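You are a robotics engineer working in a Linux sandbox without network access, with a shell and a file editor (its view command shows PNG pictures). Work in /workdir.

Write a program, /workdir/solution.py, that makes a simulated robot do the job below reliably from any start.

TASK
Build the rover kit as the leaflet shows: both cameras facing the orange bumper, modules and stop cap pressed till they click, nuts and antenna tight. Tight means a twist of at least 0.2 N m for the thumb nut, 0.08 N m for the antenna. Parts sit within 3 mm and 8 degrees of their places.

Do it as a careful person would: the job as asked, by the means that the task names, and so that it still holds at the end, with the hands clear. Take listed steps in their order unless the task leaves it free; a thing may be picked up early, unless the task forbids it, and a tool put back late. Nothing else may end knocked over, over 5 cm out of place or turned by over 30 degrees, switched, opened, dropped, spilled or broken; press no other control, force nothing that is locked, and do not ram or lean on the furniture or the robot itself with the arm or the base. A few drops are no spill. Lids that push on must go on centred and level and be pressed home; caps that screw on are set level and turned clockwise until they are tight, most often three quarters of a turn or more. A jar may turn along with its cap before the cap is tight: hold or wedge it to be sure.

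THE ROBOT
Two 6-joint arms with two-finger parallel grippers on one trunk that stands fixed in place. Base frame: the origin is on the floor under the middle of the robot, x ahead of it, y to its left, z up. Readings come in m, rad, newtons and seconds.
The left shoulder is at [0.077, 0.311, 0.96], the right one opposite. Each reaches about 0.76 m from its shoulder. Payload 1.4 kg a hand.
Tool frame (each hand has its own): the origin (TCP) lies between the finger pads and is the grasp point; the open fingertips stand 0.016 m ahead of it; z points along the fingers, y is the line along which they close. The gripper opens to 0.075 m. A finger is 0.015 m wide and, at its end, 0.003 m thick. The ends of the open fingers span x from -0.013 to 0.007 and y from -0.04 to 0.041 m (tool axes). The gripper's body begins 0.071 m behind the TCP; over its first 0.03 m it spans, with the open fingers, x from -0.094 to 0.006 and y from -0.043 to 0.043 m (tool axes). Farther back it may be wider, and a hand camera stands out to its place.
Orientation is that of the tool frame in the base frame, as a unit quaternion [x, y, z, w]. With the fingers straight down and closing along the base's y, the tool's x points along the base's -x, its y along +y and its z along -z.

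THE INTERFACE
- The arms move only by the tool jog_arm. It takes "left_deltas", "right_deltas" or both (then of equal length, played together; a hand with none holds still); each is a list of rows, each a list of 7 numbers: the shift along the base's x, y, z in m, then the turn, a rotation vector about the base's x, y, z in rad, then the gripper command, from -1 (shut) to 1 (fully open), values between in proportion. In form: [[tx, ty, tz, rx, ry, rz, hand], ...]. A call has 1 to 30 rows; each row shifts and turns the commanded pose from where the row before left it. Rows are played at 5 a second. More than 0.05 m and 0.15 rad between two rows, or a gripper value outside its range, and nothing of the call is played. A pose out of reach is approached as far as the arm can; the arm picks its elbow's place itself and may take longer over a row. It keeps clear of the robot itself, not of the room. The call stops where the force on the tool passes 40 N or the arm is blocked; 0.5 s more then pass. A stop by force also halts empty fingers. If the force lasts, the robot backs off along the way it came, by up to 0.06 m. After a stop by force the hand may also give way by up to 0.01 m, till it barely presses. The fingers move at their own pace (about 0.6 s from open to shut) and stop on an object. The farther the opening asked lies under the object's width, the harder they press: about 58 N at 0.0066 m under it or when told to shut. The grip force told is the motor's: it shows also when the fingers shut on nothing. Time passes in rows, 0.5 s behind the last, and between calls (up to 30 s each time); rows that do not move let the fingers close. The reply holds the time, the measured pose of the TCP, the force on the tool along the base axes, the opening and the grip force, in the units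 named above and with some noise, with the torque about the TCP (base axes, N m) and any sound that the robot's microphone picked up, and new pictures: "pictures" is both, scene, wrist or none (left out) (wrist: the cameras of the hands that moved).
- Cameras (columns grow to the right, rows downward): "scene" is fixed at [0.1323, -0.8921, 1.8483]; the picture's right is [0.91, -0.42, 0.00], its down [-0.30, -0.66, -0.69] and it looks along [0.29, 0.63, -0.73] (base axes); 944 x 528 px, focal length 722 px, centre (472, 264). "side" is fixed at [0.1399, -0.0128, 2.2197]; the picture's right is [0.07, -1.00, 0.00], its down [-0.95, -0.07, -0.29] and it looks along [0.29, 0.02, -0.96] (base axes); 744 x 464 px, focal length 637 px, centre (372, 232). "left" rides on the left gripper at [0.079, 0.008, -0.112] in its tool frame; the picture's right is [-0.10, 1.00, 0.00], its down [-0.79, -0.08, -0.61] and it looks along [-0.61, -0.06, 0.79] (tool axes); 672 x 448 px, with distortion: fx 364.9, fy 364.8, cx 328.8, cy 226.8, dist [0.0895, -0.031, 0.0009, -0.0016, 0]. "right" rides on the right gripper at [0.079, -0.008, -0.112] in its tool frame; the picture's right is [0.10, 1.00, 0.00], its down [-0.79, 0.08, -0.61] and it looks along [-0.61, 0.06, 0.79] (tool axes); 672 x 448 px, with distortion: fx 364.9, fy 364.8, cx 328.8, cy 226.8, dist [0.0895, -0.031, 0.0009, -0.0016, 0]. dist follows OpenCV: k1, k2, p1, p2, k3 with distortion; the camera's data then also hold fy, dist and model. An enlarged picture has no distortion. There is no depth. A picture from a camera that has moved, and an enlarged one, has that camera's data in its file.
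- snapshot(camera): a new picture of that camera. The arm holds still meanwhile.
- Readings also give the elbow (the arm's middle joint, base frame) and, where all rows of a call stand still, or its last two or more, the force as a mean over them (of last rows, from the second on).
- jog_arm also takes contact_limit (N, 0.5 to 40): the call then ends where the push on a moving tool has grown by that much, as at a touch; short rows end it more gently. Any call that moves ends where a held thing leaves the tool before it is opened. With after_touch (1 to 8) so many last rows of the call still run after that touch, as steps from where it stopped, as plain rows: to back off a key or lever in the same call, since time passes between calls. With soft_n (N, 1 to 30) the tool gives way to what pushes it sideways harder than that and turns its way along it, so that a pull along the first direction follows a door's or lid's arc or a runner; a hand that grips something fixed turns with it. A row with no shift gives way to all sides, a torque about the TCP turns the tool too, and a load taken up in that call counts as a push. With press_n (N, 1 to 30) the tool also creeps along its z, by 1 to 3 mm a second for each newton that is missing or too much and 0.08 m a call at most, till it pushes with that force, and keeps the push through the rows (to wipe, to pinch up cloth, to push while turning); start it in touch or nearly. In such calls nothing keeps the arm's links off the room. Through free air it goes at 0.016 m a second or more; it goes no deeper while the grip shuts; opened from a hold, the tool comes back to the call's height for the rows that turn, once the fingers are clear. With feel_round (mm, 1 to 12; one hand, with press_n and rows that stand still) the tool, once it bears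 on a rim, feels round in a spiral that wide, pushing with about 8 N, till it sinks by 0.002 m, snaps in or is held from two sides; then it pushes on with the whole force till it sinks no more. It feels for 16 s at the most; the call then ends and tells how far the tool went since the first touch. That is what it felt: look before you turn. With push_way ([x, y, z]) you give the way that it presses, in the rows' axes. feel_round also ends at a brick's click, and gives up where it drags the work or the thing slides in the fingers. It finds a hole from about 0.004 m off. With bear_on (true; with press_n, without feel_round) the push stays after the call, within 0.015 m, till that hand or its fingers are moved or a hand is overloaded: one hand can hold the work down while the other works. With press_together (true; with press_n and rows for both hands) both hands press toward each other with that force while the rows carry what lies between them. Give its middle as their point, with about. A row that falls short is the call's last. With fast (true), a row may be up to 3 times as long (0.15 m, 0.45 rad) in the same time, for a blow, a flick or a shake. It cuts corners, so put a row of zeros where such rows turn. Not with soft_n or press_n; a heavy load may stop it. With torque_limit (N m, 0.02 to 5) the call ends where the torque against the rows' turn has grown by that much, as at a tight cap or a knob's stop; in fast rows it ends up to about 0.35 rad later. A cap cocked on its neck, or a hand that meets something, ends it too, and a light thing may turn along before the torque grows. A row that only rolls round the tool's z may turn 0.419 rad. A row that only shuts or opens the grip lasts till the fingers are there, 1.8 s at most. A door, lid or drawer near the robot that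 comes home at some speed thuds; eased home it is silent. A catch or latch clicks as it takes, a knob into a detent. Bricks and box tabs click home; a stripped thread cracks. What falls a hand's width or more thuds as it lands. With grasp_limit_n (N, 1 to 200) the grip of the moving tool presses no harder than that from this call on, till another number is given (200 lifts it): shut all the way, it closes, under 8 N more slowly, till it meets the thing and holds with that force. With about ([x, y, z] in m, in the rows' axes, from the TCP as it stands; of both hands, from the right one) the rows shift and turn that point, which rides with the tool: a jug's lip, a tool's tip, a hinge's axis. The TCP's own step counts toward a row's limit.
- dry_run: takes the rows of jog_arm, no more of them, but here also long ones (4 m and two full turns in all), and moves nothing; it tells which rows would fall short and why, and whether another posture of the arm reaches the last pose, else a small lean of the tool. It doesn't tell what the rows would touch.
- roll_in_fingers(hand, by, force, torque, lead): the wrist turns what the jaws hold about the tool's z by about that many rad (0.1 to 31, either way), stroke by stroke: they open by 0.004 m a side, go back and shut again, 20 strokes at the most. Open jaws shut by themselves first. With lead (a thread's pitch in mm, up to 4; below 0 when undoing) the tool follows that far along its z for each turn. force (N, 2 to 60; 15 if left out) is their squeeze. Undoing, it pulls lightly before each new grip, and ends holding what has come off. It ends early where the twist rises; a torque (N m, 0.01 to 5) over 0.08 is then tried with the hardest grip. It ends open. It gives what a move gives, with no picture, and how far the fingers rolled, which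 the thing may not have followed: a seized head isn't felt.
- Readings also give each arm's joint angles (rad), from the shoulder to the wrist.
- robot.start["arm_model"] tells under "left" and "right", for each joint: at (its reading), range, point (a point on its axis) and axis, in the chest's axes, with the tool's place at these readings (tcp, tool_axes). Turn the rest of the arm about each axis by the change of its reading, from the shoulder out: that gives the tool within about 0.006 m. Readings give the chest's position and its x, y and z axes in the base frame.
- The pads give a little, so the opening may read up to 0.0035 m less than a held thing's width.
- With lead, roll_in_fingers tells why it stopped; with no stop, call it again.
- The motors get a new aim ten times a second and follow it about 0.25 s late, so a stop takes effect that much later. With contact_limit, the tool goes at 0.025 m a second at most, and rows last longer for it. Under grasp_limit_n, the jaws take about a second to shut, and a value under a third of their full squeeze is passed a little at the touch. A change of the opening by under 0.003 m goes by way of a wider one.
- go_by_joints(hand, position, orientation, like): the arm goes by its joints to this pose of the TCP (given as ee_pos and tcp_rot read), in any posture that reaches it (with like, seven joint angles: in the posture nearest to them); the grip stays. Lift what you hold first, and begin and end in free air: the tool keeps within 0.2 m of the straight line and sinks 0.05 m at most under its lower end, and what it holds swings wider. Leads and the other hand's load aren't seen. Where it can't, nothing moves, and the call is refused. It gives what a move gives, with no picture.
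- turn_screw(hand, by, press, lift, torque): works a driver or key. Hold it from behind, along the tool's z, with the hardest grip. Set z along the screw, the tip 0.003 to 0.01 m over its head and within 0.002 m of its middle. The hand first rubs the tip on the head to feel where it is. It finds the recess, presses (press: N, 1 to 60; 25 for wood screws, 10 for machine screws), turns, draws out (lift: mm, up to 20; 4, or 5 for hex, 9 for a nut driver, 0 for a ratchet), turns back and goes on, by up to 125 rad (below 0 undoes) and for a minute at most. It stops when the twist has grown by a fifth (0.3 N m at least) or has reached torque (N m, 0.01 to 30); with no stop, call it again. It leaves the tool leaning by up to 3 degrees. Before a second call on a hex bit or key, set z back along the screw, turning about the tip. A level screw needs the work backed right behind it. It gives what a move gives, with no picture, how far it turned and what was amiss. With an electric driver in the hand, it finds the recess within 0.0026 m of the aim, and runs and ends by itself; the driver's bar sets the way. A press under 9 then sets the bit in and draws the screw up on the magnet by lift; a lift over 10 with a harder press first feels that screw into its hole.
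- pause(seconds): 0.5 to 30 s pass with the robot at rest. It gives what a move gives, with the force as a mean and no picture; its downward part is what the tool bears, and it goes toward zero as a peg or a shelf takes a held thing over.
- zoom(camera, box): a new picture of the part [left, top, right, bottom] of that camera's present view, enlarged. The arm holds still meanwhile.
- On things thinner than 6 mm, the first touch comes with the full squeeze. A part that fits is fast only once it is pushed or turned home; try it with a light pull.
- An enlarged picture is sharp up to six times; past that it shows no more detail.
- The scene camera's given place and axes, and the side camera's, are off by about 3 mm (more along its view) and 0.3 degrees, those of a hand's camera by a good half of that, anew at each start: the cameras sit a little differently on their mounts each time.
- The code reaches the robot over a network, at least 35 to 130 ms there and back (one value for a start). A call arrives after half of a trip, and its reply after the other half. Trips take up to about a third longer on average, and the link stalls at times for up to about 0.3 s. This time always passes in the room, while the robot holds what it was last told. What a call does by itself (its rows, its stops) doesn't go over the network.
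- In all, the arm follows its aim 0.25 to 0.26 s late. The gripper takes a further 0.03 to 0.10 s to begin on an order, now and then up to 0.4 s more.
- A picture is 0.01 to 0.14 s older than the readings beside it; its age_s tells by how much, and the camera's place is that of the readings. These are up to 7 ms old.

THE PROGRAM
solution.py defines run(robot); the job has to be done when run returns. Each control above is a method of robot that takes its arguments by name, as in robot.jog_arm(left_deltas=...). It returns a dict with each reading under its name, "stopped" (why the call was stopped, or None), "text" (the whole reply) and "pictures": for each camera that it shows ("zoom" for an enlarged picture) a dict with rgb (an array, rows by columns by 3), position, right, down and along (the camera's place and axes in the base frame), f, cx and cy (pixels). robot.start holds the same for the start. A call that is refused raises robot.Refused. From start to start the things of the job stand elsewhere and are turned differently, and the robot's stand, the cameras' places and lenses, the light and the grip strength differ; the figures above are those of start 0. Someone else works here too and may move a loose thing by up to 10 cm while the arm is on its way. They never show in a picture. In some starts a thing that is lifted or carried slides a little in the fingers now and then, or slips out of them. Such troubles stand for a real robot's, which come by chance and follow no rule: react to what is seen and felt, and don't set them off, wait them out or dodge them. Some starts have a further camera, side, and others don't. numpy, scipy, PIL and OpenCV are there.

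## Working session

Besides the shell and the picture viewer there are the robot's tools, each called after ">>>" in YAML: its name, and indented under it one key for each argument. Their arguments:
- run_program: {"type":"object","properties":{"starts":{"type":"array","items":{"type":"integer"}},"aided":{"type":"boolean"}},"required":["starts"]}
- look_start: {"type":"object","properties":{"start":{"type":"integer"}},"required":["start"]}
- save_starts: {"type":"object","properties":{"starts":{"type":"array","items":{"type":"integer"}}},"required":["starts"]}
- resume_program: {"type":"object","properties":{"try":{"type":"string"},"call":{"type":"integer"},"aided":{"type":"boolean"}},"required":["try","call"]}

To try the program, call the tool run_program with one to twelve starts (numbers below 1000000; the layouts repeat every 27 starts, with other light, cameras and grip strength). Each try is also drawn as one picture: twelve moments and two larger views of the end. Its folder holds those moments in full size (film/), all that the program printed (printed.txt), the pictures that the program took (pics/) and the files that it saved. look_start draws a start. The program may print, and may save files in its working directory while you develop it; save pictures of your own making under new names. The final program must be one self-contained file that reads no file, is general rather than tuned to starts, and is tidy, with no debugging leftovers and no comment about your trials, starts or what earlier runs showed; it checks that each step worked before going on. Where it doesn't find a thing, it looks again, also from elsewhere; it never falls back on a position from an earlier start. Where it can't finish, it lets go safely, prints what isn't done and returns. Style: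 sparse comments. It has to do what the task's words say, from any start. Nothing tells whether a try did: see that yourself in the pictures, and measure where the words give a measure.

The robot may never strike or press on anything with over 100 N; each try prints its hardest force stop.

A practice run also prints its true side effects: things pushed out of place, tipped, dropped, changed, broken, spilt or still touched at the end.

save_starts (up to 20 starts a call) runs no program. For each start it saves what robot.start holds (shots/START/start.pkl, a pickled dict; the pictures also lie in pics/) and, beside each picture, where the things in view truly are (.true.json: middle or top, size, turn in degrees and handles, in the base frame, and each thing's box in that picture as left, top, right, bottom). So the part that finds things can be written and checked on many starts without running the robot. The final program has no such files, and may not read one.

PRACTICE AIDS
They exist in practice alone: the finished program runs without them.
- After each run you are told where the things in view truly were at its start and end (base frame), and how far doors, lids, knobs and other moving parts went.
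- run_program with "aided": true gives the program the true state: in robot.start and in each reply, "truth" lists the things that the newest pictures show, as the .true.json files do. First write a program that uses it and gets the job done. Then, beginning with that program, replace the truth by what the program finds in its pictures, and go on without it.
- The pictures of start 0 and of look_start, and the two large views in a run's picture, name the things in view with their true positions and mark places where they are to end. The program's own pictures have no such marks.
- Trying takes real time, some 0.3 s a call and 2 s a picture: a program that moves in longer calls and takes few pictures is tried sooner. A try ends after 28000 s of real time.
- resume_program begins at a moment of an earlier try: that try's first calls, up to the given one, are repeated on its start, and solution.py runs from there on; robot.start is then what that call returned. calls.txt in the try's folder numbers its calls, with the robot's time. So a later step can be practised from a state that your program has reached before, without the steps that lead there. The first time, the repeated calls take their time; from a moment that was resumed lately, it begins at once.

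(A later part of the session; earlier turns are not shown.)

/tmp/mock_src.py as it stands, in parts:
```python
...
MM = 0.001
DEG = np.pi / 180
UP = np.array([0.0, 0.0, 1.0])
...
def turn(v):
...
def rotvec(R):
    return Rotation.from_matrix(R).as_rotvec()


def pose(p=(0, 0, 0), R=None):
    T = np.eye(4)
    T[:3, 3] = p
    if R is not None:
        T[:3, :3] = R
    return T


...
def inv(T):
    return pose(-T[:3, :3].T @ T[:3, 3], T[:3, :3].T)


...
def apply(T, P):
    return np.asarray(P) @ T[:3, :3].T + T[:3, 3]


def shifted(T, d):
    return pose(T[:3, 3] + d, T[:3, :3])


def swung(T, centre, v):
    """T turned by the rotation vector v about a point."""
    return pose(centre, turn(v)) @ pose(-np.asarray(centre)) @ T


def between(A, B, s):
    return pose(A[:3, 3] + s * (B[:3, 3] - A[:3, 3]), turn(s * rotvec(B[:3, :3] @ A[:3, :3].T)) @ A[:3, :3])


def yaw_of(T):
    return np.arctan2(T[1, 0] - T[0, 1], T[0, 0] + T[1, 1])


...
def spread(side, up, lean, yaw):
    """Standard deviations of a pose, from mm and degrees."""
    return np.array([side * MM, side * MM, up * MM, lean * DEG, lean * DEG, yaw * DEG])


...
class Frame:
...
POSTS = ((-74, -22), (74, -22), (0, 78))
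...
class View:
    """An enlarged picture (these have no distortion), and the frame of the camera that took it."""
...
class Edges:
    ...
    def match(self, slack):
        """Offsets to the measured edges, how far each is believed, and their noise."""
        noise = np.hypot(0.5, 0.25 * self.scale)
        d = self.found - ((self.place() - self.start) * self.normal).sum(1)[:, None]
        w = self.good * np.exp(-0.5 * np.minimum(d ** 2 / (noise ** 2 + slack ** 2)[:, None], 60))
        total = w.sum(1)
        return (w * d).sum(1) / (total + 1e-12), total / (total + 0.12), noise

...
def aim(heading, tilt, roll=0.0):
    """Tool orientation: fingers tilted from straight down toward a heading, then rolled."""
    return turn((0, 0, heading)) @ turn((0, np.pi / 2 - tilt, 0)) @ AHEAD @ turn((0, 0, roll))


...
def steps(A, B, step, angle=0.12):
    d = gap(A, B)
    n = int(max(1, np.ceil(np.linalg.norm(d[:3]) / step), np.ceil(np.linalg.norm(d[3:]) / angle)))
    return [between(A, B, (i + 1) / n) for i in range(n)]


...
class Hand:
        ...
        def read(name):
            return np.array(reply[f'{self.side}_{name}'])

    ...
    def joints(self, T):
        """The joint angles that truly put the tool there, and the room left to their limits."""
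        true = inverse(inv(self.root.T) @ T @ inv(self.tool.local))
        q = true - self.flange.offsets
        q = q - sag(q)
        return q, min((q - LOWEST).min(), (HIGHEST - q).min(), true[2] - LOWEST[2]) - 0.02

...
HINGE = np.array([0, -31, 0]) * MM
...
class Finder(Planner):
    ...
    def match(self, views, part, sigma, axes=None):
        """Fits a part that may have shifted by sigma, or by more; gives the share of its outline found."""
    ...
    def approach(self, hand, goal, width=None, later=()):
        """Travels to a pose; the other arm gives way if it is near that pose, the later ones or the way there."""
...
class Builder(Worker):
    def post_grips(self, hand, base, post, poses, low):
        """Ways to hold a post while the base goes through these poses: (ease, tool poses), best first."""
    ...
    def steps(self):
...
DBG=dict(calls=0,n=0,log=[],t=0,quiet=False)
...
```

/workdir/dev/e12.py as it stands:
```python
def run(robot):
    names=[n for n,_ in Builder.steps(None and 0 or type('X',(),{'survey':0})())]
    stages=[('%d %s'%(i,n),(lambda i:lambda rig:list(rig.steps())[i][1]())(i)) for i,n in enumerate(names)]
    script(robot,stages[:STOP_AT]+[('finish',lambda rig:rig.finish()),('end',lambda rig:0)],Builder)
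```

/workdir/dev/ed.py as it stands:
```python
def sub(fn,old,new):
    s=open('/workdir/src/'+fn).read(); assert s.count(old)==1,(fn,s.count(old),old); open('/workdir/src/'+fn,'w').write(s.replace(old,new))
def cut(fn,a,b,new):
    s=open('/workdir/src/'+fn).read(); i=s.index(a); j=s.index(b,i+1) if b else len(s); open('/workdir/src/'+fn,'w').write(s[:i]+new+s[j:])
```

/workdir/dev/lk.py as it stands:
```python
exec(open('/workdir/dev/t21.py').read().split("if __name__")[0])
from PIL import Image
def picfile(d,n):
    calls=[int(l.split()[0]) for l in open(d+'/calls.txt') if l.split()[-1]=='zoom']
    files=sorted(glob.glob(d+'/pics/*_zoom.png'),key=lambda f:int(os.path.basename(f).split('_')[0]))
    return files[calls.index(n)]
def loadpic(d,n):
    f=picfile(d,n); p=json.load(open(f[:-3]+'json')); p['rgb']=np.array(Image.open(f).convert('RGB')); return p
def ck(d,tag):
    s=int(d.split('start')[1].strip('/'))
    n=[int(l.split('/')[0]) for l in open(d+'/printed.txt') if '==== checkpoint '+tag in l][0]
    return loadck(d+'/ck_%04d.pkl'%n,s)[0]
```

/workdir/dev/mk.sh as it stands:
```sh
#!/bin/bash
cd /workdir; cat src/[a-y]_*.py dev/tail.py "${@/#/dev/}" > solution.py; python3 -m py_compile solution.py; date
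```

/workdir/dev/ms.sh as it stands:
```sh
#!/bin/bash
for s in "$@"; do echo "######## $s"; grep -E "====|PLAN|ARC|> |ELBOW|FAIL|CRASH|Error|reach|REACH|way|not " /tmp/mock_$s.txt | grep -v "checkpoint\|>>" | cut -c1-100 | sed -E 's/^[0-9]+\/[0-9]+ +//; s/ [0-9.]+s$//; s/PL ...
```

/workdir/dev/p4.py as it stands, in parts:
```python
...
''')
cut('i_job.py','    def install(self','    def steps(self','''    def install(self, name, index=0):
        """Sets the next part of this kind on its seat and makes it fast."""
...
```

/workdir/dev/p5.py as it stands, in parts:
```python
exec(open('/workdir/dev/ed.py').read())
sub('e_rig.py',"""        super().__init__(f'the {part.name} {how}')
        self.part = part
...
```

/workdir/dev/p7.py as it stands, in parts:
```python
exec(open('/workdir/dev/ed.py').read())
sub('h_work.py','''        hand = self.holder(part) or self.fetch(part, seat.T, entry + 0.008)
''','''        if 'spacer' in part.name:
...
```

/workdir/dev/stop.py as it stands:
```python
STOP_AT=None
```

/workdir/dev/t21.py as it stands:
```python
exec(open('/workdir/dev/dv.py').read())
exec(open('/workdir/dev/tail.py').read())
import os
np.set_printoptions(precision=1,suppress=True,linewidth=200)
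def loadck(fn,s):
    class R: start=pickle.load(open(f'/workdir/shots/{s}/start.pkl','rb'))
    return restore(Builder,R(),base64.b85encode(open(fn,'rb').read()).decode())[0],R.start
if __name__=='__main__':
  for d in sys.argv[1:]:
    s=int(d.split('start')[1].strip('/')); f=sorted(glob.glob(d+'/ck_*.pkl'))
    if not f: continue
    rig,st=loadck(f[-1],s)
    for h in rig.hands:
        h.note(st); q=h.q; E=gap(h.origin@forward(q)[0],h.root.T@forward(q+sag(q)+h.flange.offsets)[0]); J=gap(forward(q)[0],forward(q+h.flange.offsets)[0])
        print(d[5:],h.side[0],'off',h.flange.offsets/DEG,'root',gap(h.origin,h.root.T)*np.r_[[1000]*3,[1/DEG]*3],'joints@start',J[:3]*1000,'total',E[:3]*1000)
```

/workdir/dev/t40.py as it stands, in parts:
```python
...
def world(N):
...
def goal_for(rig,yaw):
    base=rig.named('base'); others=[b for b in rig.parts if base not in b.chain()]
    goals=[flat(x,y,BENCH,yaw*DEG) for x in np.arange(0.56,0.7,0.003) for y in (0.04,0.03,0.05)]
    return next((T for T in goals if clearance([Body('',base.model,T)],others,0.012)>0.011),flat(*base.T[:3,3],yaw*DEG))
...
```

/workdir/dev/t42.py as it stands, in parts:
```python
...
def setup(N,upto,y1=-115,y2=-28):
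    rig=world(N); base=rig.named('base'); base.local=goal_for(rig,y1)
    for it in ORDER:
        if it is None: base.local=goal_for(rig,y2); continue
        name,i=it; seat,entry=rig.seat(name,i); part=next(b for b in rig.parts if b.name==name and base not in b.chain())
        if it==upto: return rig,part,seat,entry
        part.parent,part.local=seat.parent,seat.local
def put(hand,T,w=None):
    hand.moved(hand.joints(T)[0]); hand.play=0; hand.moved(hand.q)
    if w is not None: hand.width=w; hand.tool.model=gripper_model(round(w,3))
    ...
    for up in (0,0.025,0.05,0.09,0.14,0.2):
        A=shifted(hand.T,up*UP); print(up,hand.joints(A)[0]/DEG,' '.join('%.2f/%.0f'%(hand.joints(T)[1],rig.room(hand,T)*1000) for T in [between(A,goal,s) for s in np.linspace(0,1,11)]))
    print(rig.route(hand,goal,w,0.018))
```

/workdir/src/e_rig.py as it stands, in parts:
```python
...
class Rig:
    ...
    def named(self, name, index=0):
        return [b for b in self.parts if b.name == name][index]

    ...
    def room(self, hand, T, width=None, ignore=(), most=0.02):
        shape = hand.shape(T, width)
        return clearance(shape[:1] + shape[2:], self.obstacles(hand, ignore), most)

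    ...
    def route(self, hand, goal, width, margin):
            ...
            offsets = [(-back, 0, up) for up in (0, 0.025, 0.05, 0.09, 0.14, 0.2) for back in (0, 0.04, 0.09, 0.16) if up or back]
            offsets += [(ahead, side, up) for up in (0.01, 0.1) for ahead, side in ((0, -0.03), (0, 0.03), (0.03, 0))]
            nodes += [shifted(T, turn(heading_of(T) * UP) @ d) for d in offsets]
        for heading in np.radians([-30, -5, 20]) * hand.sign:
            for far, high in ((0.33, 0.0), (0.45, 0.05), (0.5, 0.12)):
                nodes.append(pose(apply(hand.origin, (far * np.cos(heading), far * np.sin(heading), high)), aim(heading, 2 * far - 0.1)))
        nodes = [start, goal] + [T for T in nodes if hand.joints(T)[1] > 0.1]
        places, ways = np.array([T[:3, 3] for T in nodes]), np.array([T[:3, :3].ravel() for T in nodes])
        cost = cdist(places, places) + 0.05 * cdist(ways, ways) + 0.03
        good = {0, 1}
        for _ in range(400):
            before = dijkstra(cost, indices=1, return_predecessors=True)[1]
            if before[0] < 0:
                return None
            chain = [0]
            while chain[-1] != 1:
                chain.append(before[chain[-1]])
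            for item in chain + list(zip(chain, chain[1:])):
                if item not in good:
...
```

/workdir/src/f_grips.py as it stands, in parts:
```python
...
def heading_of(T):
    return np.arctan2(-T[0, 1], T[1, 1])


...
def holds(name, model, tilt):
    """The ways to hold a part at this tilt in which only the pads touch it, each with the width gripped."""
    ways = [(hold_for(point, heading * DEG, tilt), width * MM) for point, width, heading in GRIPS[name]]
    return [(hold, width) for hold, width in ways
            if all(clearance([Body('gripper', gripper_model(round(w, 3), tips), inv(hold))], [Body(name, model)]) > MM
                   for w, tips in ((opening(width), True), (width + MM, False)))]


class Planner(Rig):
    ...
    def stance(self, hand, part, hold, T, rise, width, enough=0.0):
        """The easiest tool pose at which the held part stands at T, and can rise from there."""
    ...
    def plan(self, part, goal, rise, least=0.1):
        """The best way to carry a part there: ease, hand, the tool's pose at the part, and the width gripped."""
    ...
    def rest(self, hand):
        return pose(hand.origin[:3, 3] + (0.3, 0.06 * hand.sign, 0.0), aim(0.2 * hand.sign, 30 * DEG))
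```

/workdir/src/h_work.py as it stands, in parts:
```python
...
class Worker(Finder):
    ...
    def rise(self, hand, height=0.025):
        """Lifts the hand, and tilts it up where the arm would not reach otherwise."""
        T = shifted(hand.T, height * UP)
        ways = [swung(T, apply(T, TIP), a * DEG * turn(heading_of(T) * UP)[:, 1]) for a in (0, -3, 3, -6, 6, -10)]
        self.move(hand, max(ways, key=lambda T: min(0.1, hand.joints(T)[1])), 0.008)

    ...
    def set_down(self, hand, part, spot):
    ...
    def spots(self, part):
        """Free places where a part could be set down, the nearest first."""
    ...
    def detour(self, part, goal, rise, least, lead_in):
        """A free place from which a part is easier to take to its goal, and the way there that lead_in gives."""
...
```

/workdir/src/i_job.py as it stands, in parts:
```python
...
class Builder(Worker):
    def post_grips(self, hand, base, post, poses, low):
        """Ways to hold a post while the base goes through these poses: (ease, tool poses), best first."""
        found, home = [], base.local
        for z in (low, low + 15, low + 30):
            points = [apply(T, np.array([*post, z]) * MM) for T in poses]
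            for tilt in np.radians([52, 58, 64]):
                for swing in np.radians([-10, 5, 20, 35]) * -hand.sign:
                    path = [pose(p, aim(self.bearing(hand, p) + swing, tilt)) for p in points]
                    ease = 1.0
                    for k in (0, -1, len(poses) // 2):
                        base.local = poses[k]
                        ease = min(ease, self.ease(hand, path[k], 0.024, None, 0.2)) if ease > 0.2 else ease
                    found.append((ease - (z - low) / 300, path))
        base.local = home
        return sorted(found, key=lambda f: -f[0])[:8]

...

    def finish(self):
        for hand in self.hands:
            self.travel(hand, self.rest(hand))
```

```bash
cd /workdir; dev/ms.sh 10 14 4 5 11 9 12 8; tail -qn1 /tmp/mock_{10,14,4,5,11,9,12,8}.txt
```

```text
######## 10
| 1bas e-29(shift_base) | 2dri 1.00 l t44 h-3 e-38(rise) | 3bat 1.00 l t44 h-29 e-7(rise) | 4sho 0.71 r t66 h28 e-34(align) | 5sho 0.82 l t44 h-20 e-28(align) | 6sho 0.81 l t44 h-25 e-28(align) | 7ply 0.37 l t52 h-7 > RELAY e-19(align) | 8ste 0.10 > RELAY > SET_DOWN 0.97 r t44 h83 > LEVEL e-39(rise) | 9tur e-16(shift_base) | 10com 0.10 > DRAG 1.00 l t44 h-51 e-38(drag) | 11lon 0.85 l t44 h-29 e-47(align) | 12lon 0.83 r t58 h26 e-38(align) | 13lon 0.83 l t44 h-37 e-6(align) | 14top 0.53 r t58 h11 > RELAY e-55(align) | 15nut 0.12 r t66 h29 > RELAY > SET_DOWN 1.00 l t44 h-26 > SCREW ARC l 12 26..-62 t56 ARC r 1 11..11 t68 e-42(rise) | 16nut 0.70 r t52 h-1 > SCREW ARC l 2 13..5 t68 ARC r 8 65..9 t68 e-52(align) | 17nut 1.00 r t44 h-6 > SCREW ARC l 18 41..-95 t56 ARC r 16 97..-23 t68 e-43(rise) | 18sto 0.88 r t55 h7 e-43(rise) | 19lid 0.46 r t62 h-4 > RELAY e-53(pick) | 20ant 0.92 l t52 h-41 > SCREW ARC l 7 2..-46 t56 ARC r 5 50..18 t64 e-49(rise) | 21mas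 1.00 l t44 h-84 e-42(pick) ==== finish ==== end 
######## 14
| 1bas e-39(shift_base) | 2dri 1.00 l t44 h-33 e-50(rise) | 3bat 1.00 l t44 h13 e-14(rise) | 4sho 0.71 r t66 h16 e-45(align) | 5sho 0.82 l t44 h-14 e-36(align) | 6sho 0.81 l t44 h-20 e-46(align) | 7ply 0.37 l t52 h-5 > RELAY e-27(align) | 8ste 0.10 > RELAY > SET_DOWN 0.96 r t44 h81 no clear way for the arm 0.96 r t44 h81 no clear way for the arm 0.96 r t44 h81 no clear way for the arm 0.96 r t44 h81 no clear way for the arm 0.96 r t44 h81 no clear way for the arm 0.96 r t44 h81 no clear way for the arm FAILED the stereo camera could not be fitted 
######## 4
| 1bas FAILED the base is out of reach 
######## 5
| 1bas e-35(shift_base) | 2dri 1.00 l t44 h11 e-32(rise) | 3bat 1.00 l t44 h8 e-4(rise) | 4sho 0.72 l t55 h-12 e-51(align) | 5sho 0.82 l t44 h-18 e-25(align) | 6sho 0.81 l t44 h-23 e-24(align) | 7ply 0.37 l t52 h3 > RELAY e-15(align) | 8ste 0.98 r t44 h79 > LEVEL e-39(rise) | 9tur e-14(shift_base) | 10com 0.10 > DRAG 0.77 l t44 h-77 e-44(drag) | 11lon 0.85 l t44 h-28 e-40(align) | 12lon 0.81 r t55 h16 e-46(align) | 13lon 0.83 l t44 h-36 e-2(align) | 14top 0.96 r t48 h-5 e-42(align) | 15nut 0.10 > RELAY > SET_DOWN 1.00 l t44 h-26 > SCREW ARC l 13 31..-65 t56 ARC r 1 12..12 t68 e-42(rise) | 16nut 0.76 r t52 h-2 > SCREW ARC l 3 17..1 t68 ARC r 8 66..10 t68 e-51(align) | 17nut 1.00 r t44 h-9 > SCREW ARC l 19 45..-99 t60 ARC r 16 98..-22 t68 e-46(rise) | 18sto 0.88 r t55 h11 e-44(rise) | 19lid 1.00 r t44 h-5 e-38(rise) | 20ant 0.92 l t52 h-40 > SCREW ARC l 9 11..-53 t56 ARC r 5 51..19 t64 e-50(rise) | 21mas 1.00 l t44 h-85 e-32(pick) ==== finish ==== end 
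######## 11
| 1bas e-10(shift_base) | 2dri 1.00 l t44 h-26 e-29(rise) | 3bat 1.00 l t44 h-4 e-2(rise) | 4sho 0.72 l t55 h-17 e-46(align) | 5sho 0.82 l t44 h-23 e-21(align) | 6sho 0.81 l t44 h-28 e-21(align) | 7ply 0.37 l t52 h6 > RELAY e-13(align) | 8ste 0.16 r t36 h93 > RELAY > SET_DOWN 0.98 r t44 h93 > LEVEL e-36(rise) | 9tur e-15(shift_base) | 10com 0.10 > DRAG 0.90 l t48 h-58 e-48(drag) | 11lon 0.85 l t44 h-20 e-45(align) | 12lon 0.81 r t55 h12 e-42(align) | 13lon 0.83 l t44 h-40 e-1(align) | 14top 1.00 r t44 h-37 e-35(align) | 15nut 0.25 r t66 h30 > RELAY > SET_DOWN 1.00 l t44 h-26 > SCREW ARC l 13 31..-65 t56 ARC r 1 12..12 t68 e-40(rise) | 16nut 0.92 r t52 h-10 > SCREW ARC l 3 1..-15 t56 ARC r 8 66..10 t68 e-46(align) | 17nut 1.00 r t44 h5 > SCREW ARC l 19 45..-99 t56 ARC r 16 98..-22 t64 e-45(rise) | 18sto 0.92 r t52 h2 e-51(rise) | 19lid 1.00 r t44 h-4 e-35(rise) | 20ant 0.96 l t48 h-55 > SCREW ARC l 9 10..-54 t56 ARC r 6 55..15 t64 e-54(rise) | 21mas 0.96 l t48 h-86 e-36(pick) ==== finish ==== end 
######## 9
| 1bas e-45(shift_base) | 2dri 1.00 l t44 h-7 e-48(rise) | 3bat 1.00 l t44 h28 e-13(rise) | 4sho 0.72 r t66 h14 e-43(align) | 5sho 0.82 l t44 h-15 e-35(align) | 6sho 0.81 l t44 h-20 e-44(align) | 7ply 0.37 l t52 h-7 > RELAY e-26(align) | 8ste 0.56 r t44 h98 > LEVEL e-50(rise) | 9tur e-14(shift_base) | 10com 0.10 > DRAG 1.00 l t44 h-50 e-36(drag) | 11lon 0.82 l t48 h-26 e-45(align) | 12lon 0.83 r t58 h15 e-47(align) | 13lon 0.83 l t44 h-35 e-11(align) | 14top 0.92 r t52 h-3 e-41(align) | 15nut 0.10 > RELAY > SET_DOWN 0.96 l t48 h-26 > SCREW ARC l 11 22..-58 t56 ARC r 0 e-51(rise) | 16nut 0.58 r t55 h-9 > SCREW ARC l 1 5..5 t68 ARC r 8 61..5 t68 e-58(rise) | 17nut 1.00 r t44 h-1 > SCREW ARC l 18 41..-95 t64 ARC r 15 92..-20 t64 e-45(rise) | 18sto 0.75 r t55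 h7 e-55(rise) | 19lid 1.00 r t44 h-7 e-48(rise) | 20ant 0.88 l t55 h-39 > SCREW ARC l 6 -1..-41 t56 ARC r 2 33..25 t64 e-57(rise) | 21mas 1.00 l t44 h-92 e-44(rise) ==== finish ==== end 
######## 12
| 1bas e-43(shift_base) | 2dri 1.00 l t44 h-18 e-28(rise) | 3bat 1.00 l t44 h-31 e-1(rise) | 4sho 0.72 l t55 h-14 e-45(align) | 5sho 0.82 l t44 h-20 e-21(align) | 6sho 0.81 l t44 h-26 e-20(align) | 7ply 0.37 l t52 h-0 > RELAY e-12(align) | 8ste 0.98 r t44 h84 > LEVEL e-30(rise) | 9tur e-11(shift_base) | 10com 0.10 > DRAG 0.91 l t36 h-65 e-40(rise) | 11lon 0.85 l t44 h-30 e-37(align) | 12lon 0.83 r t58 h15 e-28(align) | 13lon 0.83 l t44 h-39 e-1(align) | 14top 1.00 r t44 h-1 e-42(rise) | 15nut 0.10 > RELAY > SET_DOWN 1.00 l t44 h-27 > SCREW ARC l 14 33..-71 t56 ARC r 2 12..4 t68 e-47(rise) | 16nut 0.92 r t52 h-9 > SCREW ARC l 3 -0..-16 t56 ARC r 9 70..6 t68 e-40(rise) | 17nut 1.00 r t44 h-2 > SCREW ARC l 19 44..-100 t56 ARC r 17 102..-26 t68 e-45(rise) | 18sto 0.92 r t52 h4 e-42(rise) | 19lid 0.46 r t62 h-6 > RELAY e-56(pick) | 20ant 0.96 l t48 h-54 > SCREW ARC l 9 9..-55 t56 ARC r 6 59..19 t64 e-52(rise) | 21mas 1.00 l t44 h-85 e-32(pick) ==== finish ==== end 
######## 8
| 1bas e-23(shift_base) | 2dri 1.00 l t44 h-29 e-42(rise) | 3bat 1.00 l t44 h2 e-9(rise) | 4sho 0.72 r t66 h16 e-40(pick) | 5sho 0.82 l t44 h-15 e-31(align) | 6sho 0.81 l t44 h-20 e-31(align) | 7ply 0.37 l t52 h-0 > RELAY e-22(align) | 8ste 0.85 r t44 h104 > LEVEL e-54(rise) | 9tur e-11(shift_base) | 10com 0.10 > DRAG 0.77 l t44 h-63 e-40(rise) | 11lon 0.83 l t44 h-25 e-51(align) | 12lon 0.83 r t58 h16 e-41(align) | 13lon 0.83 l t44 h-34 e-8(align) | 14top 1.00 r t44 h-20 e-43(align) | 15nut 0.10 > RELAY > SET_DOWN 1.00 l t44 h-26 > SCREW ARC l 12 26..-62 t56 ARC r 0 e-48(rise) | 16nut 0.88 r t55 h6 > SCREW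 ARC l 2 9..1 t68 ARC r 8 61..5 t68 e-50(rise) | 17nut 1.00 r t44 h1 > SCREW ARC l 18 41..-95 t56 ARC r 16 96..-24 t68 e-48(rise) | 18sto 0.88 l t55 h-47 e-45(pick) | 19lid 1.00 r t44 h-3 e-42(rise) | 20ant 0.88 l t55 h-38 > SCREW ARC l 6 -2..-42 t56 ARC r 5 46..14 t64 e-49(rise) | 21mas 1.00 l t44 h-89 e-38(rise) ==== finish ==== end 
sim 667.9000000000005 calls 491 pics 202 cpu 239.61074376106262
sim 215.10000000000016 calls 157 pics 61 cpu 395.3297688961029
sim 5.800000000000001 calls 2 pics 0 cpu 3.104743719100952
sim 635.3000000000001 calls 479 pics 199 cpu 153.0881085395813
sim 640.2999999999997 calls 489 pics 202 cpu 132.68091464042664
sim 647.9000000000002 calls 481 pics 199 cpu 135.14619779586792
sim 622.8999999999999 calls 475 pics 199 cpu 131.90016269683838
sim 635.8000000000004 calls 478 pics 199 cpu 163.63106989860535
```

```bash
cd /workdir; export OMP_NUM_THREADS=1; awk '/==== 8/,0' /tmp/mock_14.txt | head -24 | cut -c1-150; cat > dev/t43.py <<'EOF'
exec(open('/workdir/dev/t42.py').read().split("\nif __name__")[0])
for N in range(17):
    rig=world(N); base=rig.named('base'); out=[]
    for yaw in (-120,-115,-110,-105,-100):
        goal=goal_for(rig,yaw); poses=[base.T]+steps(base.T,goal,0.005,0.05)
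        out.append('%.2f/%.2f'%(rig.post_grips(rig.left,base,POSTS[0],poses,75)[0][0],rig.post_grips(rig.right,base,POSTS[1],poses,75)[0][0]))
    print(N,*out,flush=True)
EOF
python3 dev/t43.py
```

```text
195/185 ==== 8 stereo camera
195/185 PLAN stereo camera 0.10 1.6s
195/185 > RELAY
201/193     r grip w 24.0 0
202/195 > SET_DOWN
211/205     r grip w 42.0 0
212/206 PLAN stereo camera 0.96 right tilt 44 head 81 0.1s
212/206     route right 0.018 None 11.7s
212/206     route right 0.01 None 11.6s
212/206     route right 0.005 None 11.5s
213/211     route right 0.018 None 7.1s
213/211     route right 0.01 None 6.5s
213/211     route right 0.005 None 6.4s
no clear way for the arm
213/211 PLAN stereo camera 0.96 right tilt 44 head 81 0.1s
213/211     route right 0.018 None 6.4s
213/211     route right 0.01 None 6.3s
213/211     route right 0.005 None 6.0s
214/212     route right 0.018 None 11.1s
214/212     route right 0.01 None 11.3s
214/212     route right 0.005 None 8.9s
no clear way for the arm
214/212 PLAN stereo camera 0.96 right tilt 44 head 81 0.1s
214/212     route right 0.018 None 7.5s
0 0.97/0.92 0.97/0.97 0.97/0.97 0.97/0.97 0.97/0.97
1 0.97/0.42 0.97/0.77 0.97/0.97 0.97/0.97 0.97/0.97
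2 0.97/0.92 0.97/0.92 0.97/0.42 0.97/0.42 0.97/0.42
3 0.97/0.97 0.97/0.97 0.97/0.97 0.97/0.97 0.97/0.97
4 0.97/0.16 0.97/0.16 0.97/0.16 0.97/0.52 0.97/0.97
5 0.97/-0.04 0.97/0.35 0.97/0.62 0.97/0.92 0.97/0.97
6 0.97/0.44 0.97/0.44 0.97/0.42 0.97/0.42 0.97/0.42
7 0.97/0.19 0.97/0.19 0.97/0.77 0.97/0.97 0.97/0.97
8 0.97/0.97 0.97/0.97 0.97/0.97 0.97/0.97 0.97/0.97
9 0.97/0.97 0.97/0.97 0.97/0.97 0.97/0.97 0.97/0.97
10 0.97/0.45 0.97/0.45 0.97/0.45 0.97/0.44 0.98/0.42
11 0.97/0.42 0.97/0.42 0.97/0.42 0.97/0.42 0.97/0.42
12 0.97/0.42 0.97/0.42 0.97/0.43 0.97/0.43 0.97/0.65
13 0.97/0.42 0.97/0.42 0.97/0.42 0.97/0.45 0.97/0.97
14 0.97/0.92 0.97/0.92 0.97/0.92 0.97/0.92 0.97/0.93
15 0.97/0.92 0.97/0.92 0.97/0.97 0.97/0.97 0.97/0.97
16 0.97/0.16 0.97/0.49 0.97/0.76 0.97/0.97 0.97/0.97
```

```bash
cd /workdir; export OMP_NUM_THREADS=1; cat > /tmp/e5.py <<'EOF'
exec(open('/workdir/dev/ed.py').read())
sub('i_job.py',"for tilt in np.radians([52, 58, 64]):","for tilt in np.radians([52, 58, 64, 46, 40]):")
sub('i_job.py',"np.radians([-10, 5, 20, 35]) * -hand.sign","np.radians([-10, 5, 20, 35, 48, -22]) * -hand.sign")
sub('h_work.py',"key=lambda T: min(0.1, hand.joints(T)[1])), 0.008)","key=lambda T: min(0.28, hand.joints(T)[1])), 0.008)")
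EOF
python3 /tmp/e5.py; python3 dev/t43.py > /tmp/a.txt &
cat > dev/t44.py <<'EOF'
exec(open('/workdir/dev/t42.py').read().split("\nif __name__")[0])
rig,part,seat,entry=setup(14,('stereo camera',0))
put(rig.left,rig.rest(rig.left))
spot,way=rig.detour(part,seat.T,entry+0.008,0.1,lambda spot:rig.plan(part,spot.T,0.02))
hand,G,w=way; print(part.T[:3,3]*1000,yaw_of(part.T)/DEG,'->',spot.T[:3,3]*1000,yaw_of(spot.T)/DEG,hand.side,heading_of(G)/DEG,np.arccos(-G[2,2])/DEG,(inv(part.T)@G)[:3,3]*1000)
hold=inv(G)@part.T; part.put(spot.T); put(hand,shifted(spot.T@inv(hold),0.025*UP),0.042)
ease,hand,G,w=rig.plan(part,seat.T,entry+0.008); goal=shifted(G,0.03*UP)
for T in (hand.T,goal):
    print(hand.joints(T)[0]/DEG)
    for up in (0,0.025,0.05,0.09,0.14,0.2):
        print(up,' '.join('%.2f/%.0f'%(hand.joints(A)[1],rig.room(hand,A)*1000) for A in [shifted(T,turn(heading_of(T)*UP)@(-b,0,up)) for b in (0,0.04,0.09,0.16)]))
    for heading in np.radians([-30,-5,20])*hand.sign:
        for far,high in ((0.33,0.0),(0.45,0.05),(0.5,0.12)):
            B=pose(apply(hand.origin,(far*np.cos(heading),far*np.sin(heading),high)),aim(heading,2*far-0.1)); A=shifted(T,0.14*UP)
            print('  ',' '.join('%.2f'%hand.joints(between(A,B,s))[1] for s in np.linspace(0,1,8)))
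EOF
python3 dev/t44.py; wait; cat /tmp/a.txt
```

```text
[ 452. -250.  740.] -64.0 -> [ 450. -250.  740.] -99.0 right -64.0 7.999999999999981 [37.7  0.  27.8]
[-1.1 34.9 12.  44.  -7.9 98. ]
0 0.33/10 0.23/10 0.10/10 -0.05/10
0.025 0.33/20 0.23/20 0.10/20 -0.05/15
0.05 0.33/20 0.23/20 0.10/20 -0.05/19
0.09 0.33/20 0.23/20 0.10/20 -0.05/20
0.14 0.25/20 0.22/20 0.10/20 -0.05/20
0.2 0.01/20 -0.02/20 -0.08/20 -0.23/20
   0.25 0.38 0.50 0.61 0.71 0.79 0.85 0.89
   0.25 0.37 0.50 0.63 0.77 0.89 0.98 1.04
   0.25 0.34 0.44 0.56 0.68 0.79 0.86 0.89
   0.25 0.35 0.46 0.57 0.67 0.77 0.84 0.89
   0.25 0.33 0.44 0.57 0.71 0.84 0.96 1.04
   0.25 0.30 0.38 0.49 0.61 0.73 0.83 0.89
   0.25 0.34 0.43 0.54 0.65 0.74 0.83 0.89
   0.25 0.31 0.41 0.54 0.68 0.82 0.94 1.04
   0.25 0.28 0.34 0.45 0.57 0.70 0.81 0.89
[ -5.4  36.   15.9  34.4  44.  -85.1]
0 0.55/10 0.41/10 0.23/20 0.00/11
0.025 0.55/20 0.41/20 0.23/20 0.00/20
0.05 0.55/20 0.41/20 0.23/20 0.00/20
0.09 0.55/20 0.41/20 0.23/20 0.00/20
0.14 0.43/20 0.31/20 0.16/20 -0.05/20
0.2 0.19/20 0.08/20 -0.07/20 -0.29/20
   0.43 0.60 0.75 0.85 0.91 0.93 0.93 0.89
   0.43 0.62 0.79 0.92 1.01 1.06 1.06 1.04
   0.43 0.60 0.75 0.87 0.94 0.97 0.95 0.89
   0.43 0.61 0.75 0.85 0.91 0.93 0.93 0.89
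   0.43 0.61 0.78 0.91 1.00 1.05 1.06 1.04
   0.43 0.58 0.73 0.85 0.93 0.96 0.94 0.89
   0.43 0.61 0.76 0.85 0.91 0.93 0.92 0.89
   0.43 0.61 0.77 0.90 0.99 1.05 1.06 1.04
   0.43 0.58 0.72 0.84 0.92 0.96 0.95 0.89
0 0.97/0.97 0.97/0.97 0.97/0.97 0.97/0.97 0.97/0.97
1 0.97/0.97 0.97/0.97 0.97/0.98 0.97/0.98 0.97/0.98
2 0.97/0.97 0.97/0.97 0.97/0.97 0.97/0.97 0.97/0.97
3 0.97/0.97 0.97/0.97 0.97/0.98 0.97/0.98 0.97/0.98
4 0.97/0.97 0.97/0.97 0.97/0.97 0.97/0.97 0.97/0.97
5 0.97/0.97 0.97/0.92 0.97/0.92 0.97/0.97 0.97/0.97
6 0.97/0.97 0.97/0.97 0.97/0.97 0.97/0.97 0.97/0.97
7 0.97/0.97 0.97/0.97 0.97/0.97 0.97/0.97 0.97/0.97
8 0.97/0.97 0.97/0.97 0.97/0.98 0.97/0.98 0.97/0.98
9 0.97/0.97 0.97/0.97 0.97/0.97 0.97/0.97 0.97/0.97
10 0.97/0.94 0.97/0.92 0.97/0.92 0.97/0.93 0.98/0.97
11 0.97/0.97 0.97/0.97 0.97/0.97 0.97/0.97 0.97/0.97
12 0.97/0.72 0.97/0.57 0.97/0.44 0.97/0.43 0.97/0.65
13 0.97/0.97 0.97/0.97 0.97/0.97 0.97/0.97 0.97/0.97
14 0.97/0.92 0.97/0.92 0.97/0.92 0.97/0.92 0.97/0.93
15 0.97/0.97 0.97/0.97 0.97/0.97 0.97/0.97 0.97/0.97
16 0.97/0.97 0.97/0.97 0.97/0.97 0.97/0.97 0.97/0.97
```

```bash
cd /workdir; export OMP_NUM_THREADS=1; cat > /tmp/e6.py <<'EOF'
exec(open('/workdir/dev/ed.py').read())
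sub('e_rig.py',"""        cost = cdist(places, places) + 0.05 * cdist(ways, ways) + 0.03
""","""        turns = cdist(ways, ways)
        cost = np.where(turns < 2.6, cdist(places, places) + 0.05 * turns + 0.03, np.inf)
""")
sub('e_rig.py',"for _ in range(400):","for _ in range(900):")
cut('i_job.py',"    def finish(self):","",'''    def put_away(self, hand):
        """Sets down what a hand still holds."""
        part = hand.held
        for spot in [Frame(self.home[1], self.home[0])] + self.spots(part):
            if hand.held and self.stance(hand, part, part.local, spot.T, 0.02, hand.width + 3 * MM, 0.2)[1] is not None:
                with suppress(Failed):
                    self.set_down(hand, part, spot)

    def finish(self):
        for hand in self.hands:
            if hand.held:
                self.put_away(hand)
            with suppress(Failed):
                self.approach(hand, self.rest(hand))


def run(robot):
    builder = Builder(robot)
    todo = list(builder.steps())
    try:
        while todo:
            todo[0][1]()
            todo.pop(0)
    except (Failed, robot.Refused) as trouble:
        print(f'Stopped: {trouble}. Not done: {", ".join(name for name, _ in todo)}.')
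    builder.finish()
    if not todo:
        print('The rover is built.')
''')
EOF
python3 /tmp/e6.py; (time dev/mockall.sh 14 4 7 16 > /dev/null) 2>&1 | grep real; dev/ms.sh 14 4 7 16
```

```text
real	5m29.681s
######## 14
| 1bas e-39(shift_base) | 2dri 1.00 l t44 h-33 e-50(rise) | 3bat 1.00 l t44 h13 e-14(rise) | 4sho 0.71 r t66 h16 e-45(align) | 5sho 0.82 l t44 h-14 e-36(align) | 6sho 0.81 l t44 h-20 e-46(align) | 7ply 0.37 l t52 h-5 > RELAY e-27(align) | 8ste 0.10 > RELAY > SET_DOWN 0.96 r t44 h81 > LEVEL e-52(rise) | 9tur e-34(shift_base) | 10com 0.10 > DRAG 1.00 l t44 h-53 e-39(rise) | 11lon 0.82 l t48 h-25 e-47(align) | 12lon 0.79 r t58 h16 e-50(align) | 13lon 0.83 l t44 h-34 e-12(align) | 14top 0.96 r t48 h-18 e-38(rise) | 15nut 0.10 > RELAY > SET_DOWN 0.96 l t48 h-25 > SCREW ARC l 11 22..-58 t56 ARC r 0 e-47(rise) | 16nut 0.85 r t58 h-6 > SCREW ARC l 1 5..5 t68 ARC r 7 57..9 t68 e-44(align) | 17nut 1.00 r t44 h-8 > SCREW ARC l 18 42..-94 t64 ARC r 15 92..-20 t64 e-47(rise) | 18sto 0.64 r t55 h8 e-53(align) | 19lid 1.00 r t44 h-6 e-49(rise) | 20ant 0.88 l t55 h-37 > SCREW ARC l 6 -17..-57 t64 ARC r 0 e-49(align) | 21mas 1.00 l t44 h-86 e-45(rise) ==== finish ==== end 
######## 4
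| 1bas e-41(shift_base) | 2dri 1.00 l t44 h4 e-34(rise) | 3bat 1.00 l t44 h-12 e-5(rise) | 4sho 0.71 r t66 h15 e-31(align) | 5sho 0.82 l t44 h-19 e-26(align) | 6sho 0.81 l t44 h-25 e-25(align) | 7ply 0.37 l t52 h-0 > RELAY e-17(align) | 8ste 0.42 r t44 h101 > RELAY > SET_DOWN 0.98 r t44 h83 > LEVEL e-36(rise) | 9tur e-19(shift_base) | 10com 0.10 > DRAG 0.79 l t36 h-68 e-49(rise) | 11lon 0.85 l t44 h-30 e-44(align) | 12lon 0.83 r t58 h14 e-34(align) | 13lon 0.83 l t44 h-38 e-4(align) | 14top 0.96 r t48 h5 e-39(align) | 15nut 0.28 r t66 h-44 > RELAY > SET_DOWN 1.00 l t44 h-27 > SCREW ARC l 13 30..-66 t56 ARC r 1 11..11 t68 e-46(rise) | 16nut 0.92 r t52 h-7 > SCREW ARC l 2 12..4 t68 ARC r 8 65..9 t68 e-47(align) | 17nut 1.00 r t44 h-4 > SCREW ARC l 19 44..-100 t68 ARC r 16 97..-23 t64 e-46(rise) | 18sto 0.92 r t52 h6 e-50(rise) | 19lid 0.92 r t52 h-4 e-45(pick) | 20ant 0.92 l t52 h-42 > SCREW ARC l 8 6..-50 t56 ARC r 6 54..14 t64 e-48(rise) | 21mas 1.00 l t44 h-88 e-38(pick) ==== finish ==== end 
######## 7
| 1bas e-39(shift_base) | 2dri 1.00 l t44 h27 e-27(rise) | 3bat 1.00 l t44 h16 e-1(rise) | 4sho 0.72 l t55 h-13 e-44(align) | 5sho 0.82 l t44 h-19 e-20(align) | 6sho 0.81 l t44 h-24 e-20(align) | 7ply 0.37 l t52 h-4 > RELAY e-12(align) | 8ste 0.98 r t44 h75 > LEVEL e-34(rise) | 9tur e-17(shift_base) | 10com 0.10 > DRAG 0.77 l t44 h-76 e-39(drag) | 11lon 0.85 l t44 h-29 e-47(align) | 12lon 0.81 r t55 h15 e-39(align) | 13lon 0.83 l t44 h-38 e-3(align) | 14top 0.85 r t58 h10 e-43(align) | 15nut 0.81 l t62 h-58 > SCREW ARC l 13 30..-66 t56 ARC r 1 11..11 t68 e-44(pick) | 16nut 0.92 r t52 h9 > SCREW ARC l 2 -4..-12 t56 ARC r 9 70..6 t68 e-43(rise) | 17nut 1.00 r t44 h-1 > SCREW ARC l 19 44..-100 t60 ARC r 16 97..-23 t64 e-42(rise) | 18sto 0.92 r t52 h12 e-46(rise) | 19lid 0.92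 r t52 h-1 e-42(pick) | 20ant 0.92 l t52 h-42 > SCREW ARC l 9 10..-54 t56 ARC r 6 55..15 t64 e-50(rise) | 21mas 1.00 l t44 h-89 e-32(pick) ==== finish ==== end 
######## 16
| 1bas e-27(shift_base) | 2dri 1.00 l t44 h23 e-35(rise) | 3bat 1.00 l t44 h3 e-6(rise) | 4sho 0.72 r t58 h14 e-43(align) | 5sho 0.81 l t44 h-21 e-27(align) | 6sho 0.81 l t44 h-26 e-32(align) | 7ply 0.37 l t52 h12 > RELAY e-17(align) | 8ste 0.97 r t44 h89 > LEVEL e-31(rise) | 9tur e-19(shift_base) | 10com 0.10 > DRAG 1.00 l t44 h-47 e-41(drag) | 11lon 0.85 l t44 h-31 e-42(align) | 12lon 0.83 r t58 h13 e-32(align) | 13lon 0.83 l t44 h-40 e-3(align) | 14top 1.00 r t44 h2 e-48(align) | 15nut 0.10 > RELAY > SET_DOWN 1.00 l t44 h-27 > SCREW ARC l 13 30..-66 t56 ARC r 1 11..11 t68 e-44(rise) | 16nut 0.92 r t52 h-4 > SCREW ARC l 2 -4..-12 t56 ARC r 9 70..6 t68 e-45(rise) | 17nut 1.00 r t44 h-4 > SCREW ARC l 19 44..-100 t64 ARC r 16 97..-23 t64 e-44(rise) | 18sto 0.92 r t52 h9 e-48(rise) | 19lid 0.92 r t52 h-6 e-39(pick) | 20ant 0.92 l t52 h-43 > SCREW ARC l 8 6..-50 t56 ARC r 6 54..14 t64 e-46(rise) | 21mas 1.00 l t44 h-92 e-40(pick) ==== finish ==== end 
```

```bash
cd /workdir; export OMP_NUM_THREADS=1; grep -h "wall" runs/023_start*/printed.txt | cut -c1-120; ls -ld --time-style=full-iso runs/021* runs/023* | awk '{print $7,$9}' | cut -c1-8,19-; cat > /tmp/t.py <<'EOF'
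exec(open('/workdir/dev/lk.py').read())
d='/workdir/runs/023_start7'
for a in (0,2,5,7):
    rig=ck(d,'9'); st=rig.named('stereo camera'); deck=rig.named('plywood deck')
    pic=loadpic(d,304); v=View(pic,rig.right.camera,rig.cameras['right'].gain); v.number=304
    deck.local=swung(deck.local,apply(deck.local,HINGE),(a*DEG,0,0))
    t=time.time(); s=rig.match([v],st,spread(0.5,1,0.5,0.5)); print(a,s,len(DBG.pop('fits')),rotvec(deck.local[:3,:3])/DEG,st.local[:3,3]*1000,time.time()-t)
EOF
python3 /tmp/t.py
```

```text
543/883 wall {'jog_arm': 770, 'pause': 110, 'zoom': 596} cpu 351
288/451 wall {'jog_arm': 580, 'pause': 76, 'zoom': 189} cpu 122
1274/2830 wall {'jog_arm': 5090, 'pause': 255, 'zoom': 512} cpu 407
1759/3410 wall {'jog_arm': 5432, 'pause': 332, 'zoom': 1530} cpu 782
1394/2821 wall {'jog_arm': 4537, 'pause': 253, 'zoom': 792} cpu 516
1089/2575 wall {'jog_arm': 4332, 'pause': 214, 'zoom': 490} cpu 379
1588/2954 wall {'jog_arm': 4339, 'pause': 266, 'zoom': 1365} cpu 683
744/1429 wall {'jog_arm': 1955, 'pause': 147, 'zoom': 402} cpu 365
1076/2426 wall {'jog_arm': 4019, 'pause': 206, 'zoom': 459} cpu 434
1464/2755 wall {'jog_arm': 4018, 'pause': 241, 'zoom': 1300} cpu 666
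1183/2623 wall {'jog_arm': 4828, 'pause': 254, 'zoom': 505} cpu 380
382/591 wall {'jog_arm': 667, 'pause': 107, 'zoom': 336} cpu 215
23:33:30 runs/021_start5
00:54:45 runs/023_start10
00:37:09 runs/023_start11
02:08:35 runs/023_start13
02:39:03 runs/023_start14
02:06:57 runs/023_start15
01:55:04 runs/023_start16
02:15:07 runs/023_start30
01:10:30 runs/023_start4
01:48:53 runs/023_start6
02:08:32 runs/023_start7
02:02:52 runs/023_start8
00:45:49 runs/023_start9
0 0.8170166918635079 1 [ 0.  -0.   0.2] [ -0.5 -63.6   4.7] 0.566514253616333
2 0.8140872376782421 1 [ 0.1 -0.   0.2] [ -0.5 -63.6   4.7] 0.31403064727783203
5 0.8166862318810105 2 [ 0.  -0.   0.2] [ -0.6 -63.6   4.6] 1.0156116485595703
7 0.8177097921839943 2 [ 0.  -0.   0.2] [ -0.5 -63.6   4.7] 1.0033550262451172
```

```bash
cd /workdir; dev/mk.sh stop.py e12.py; cp -r src dev/src_024
```

```text
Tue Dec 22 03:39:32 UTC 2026
```

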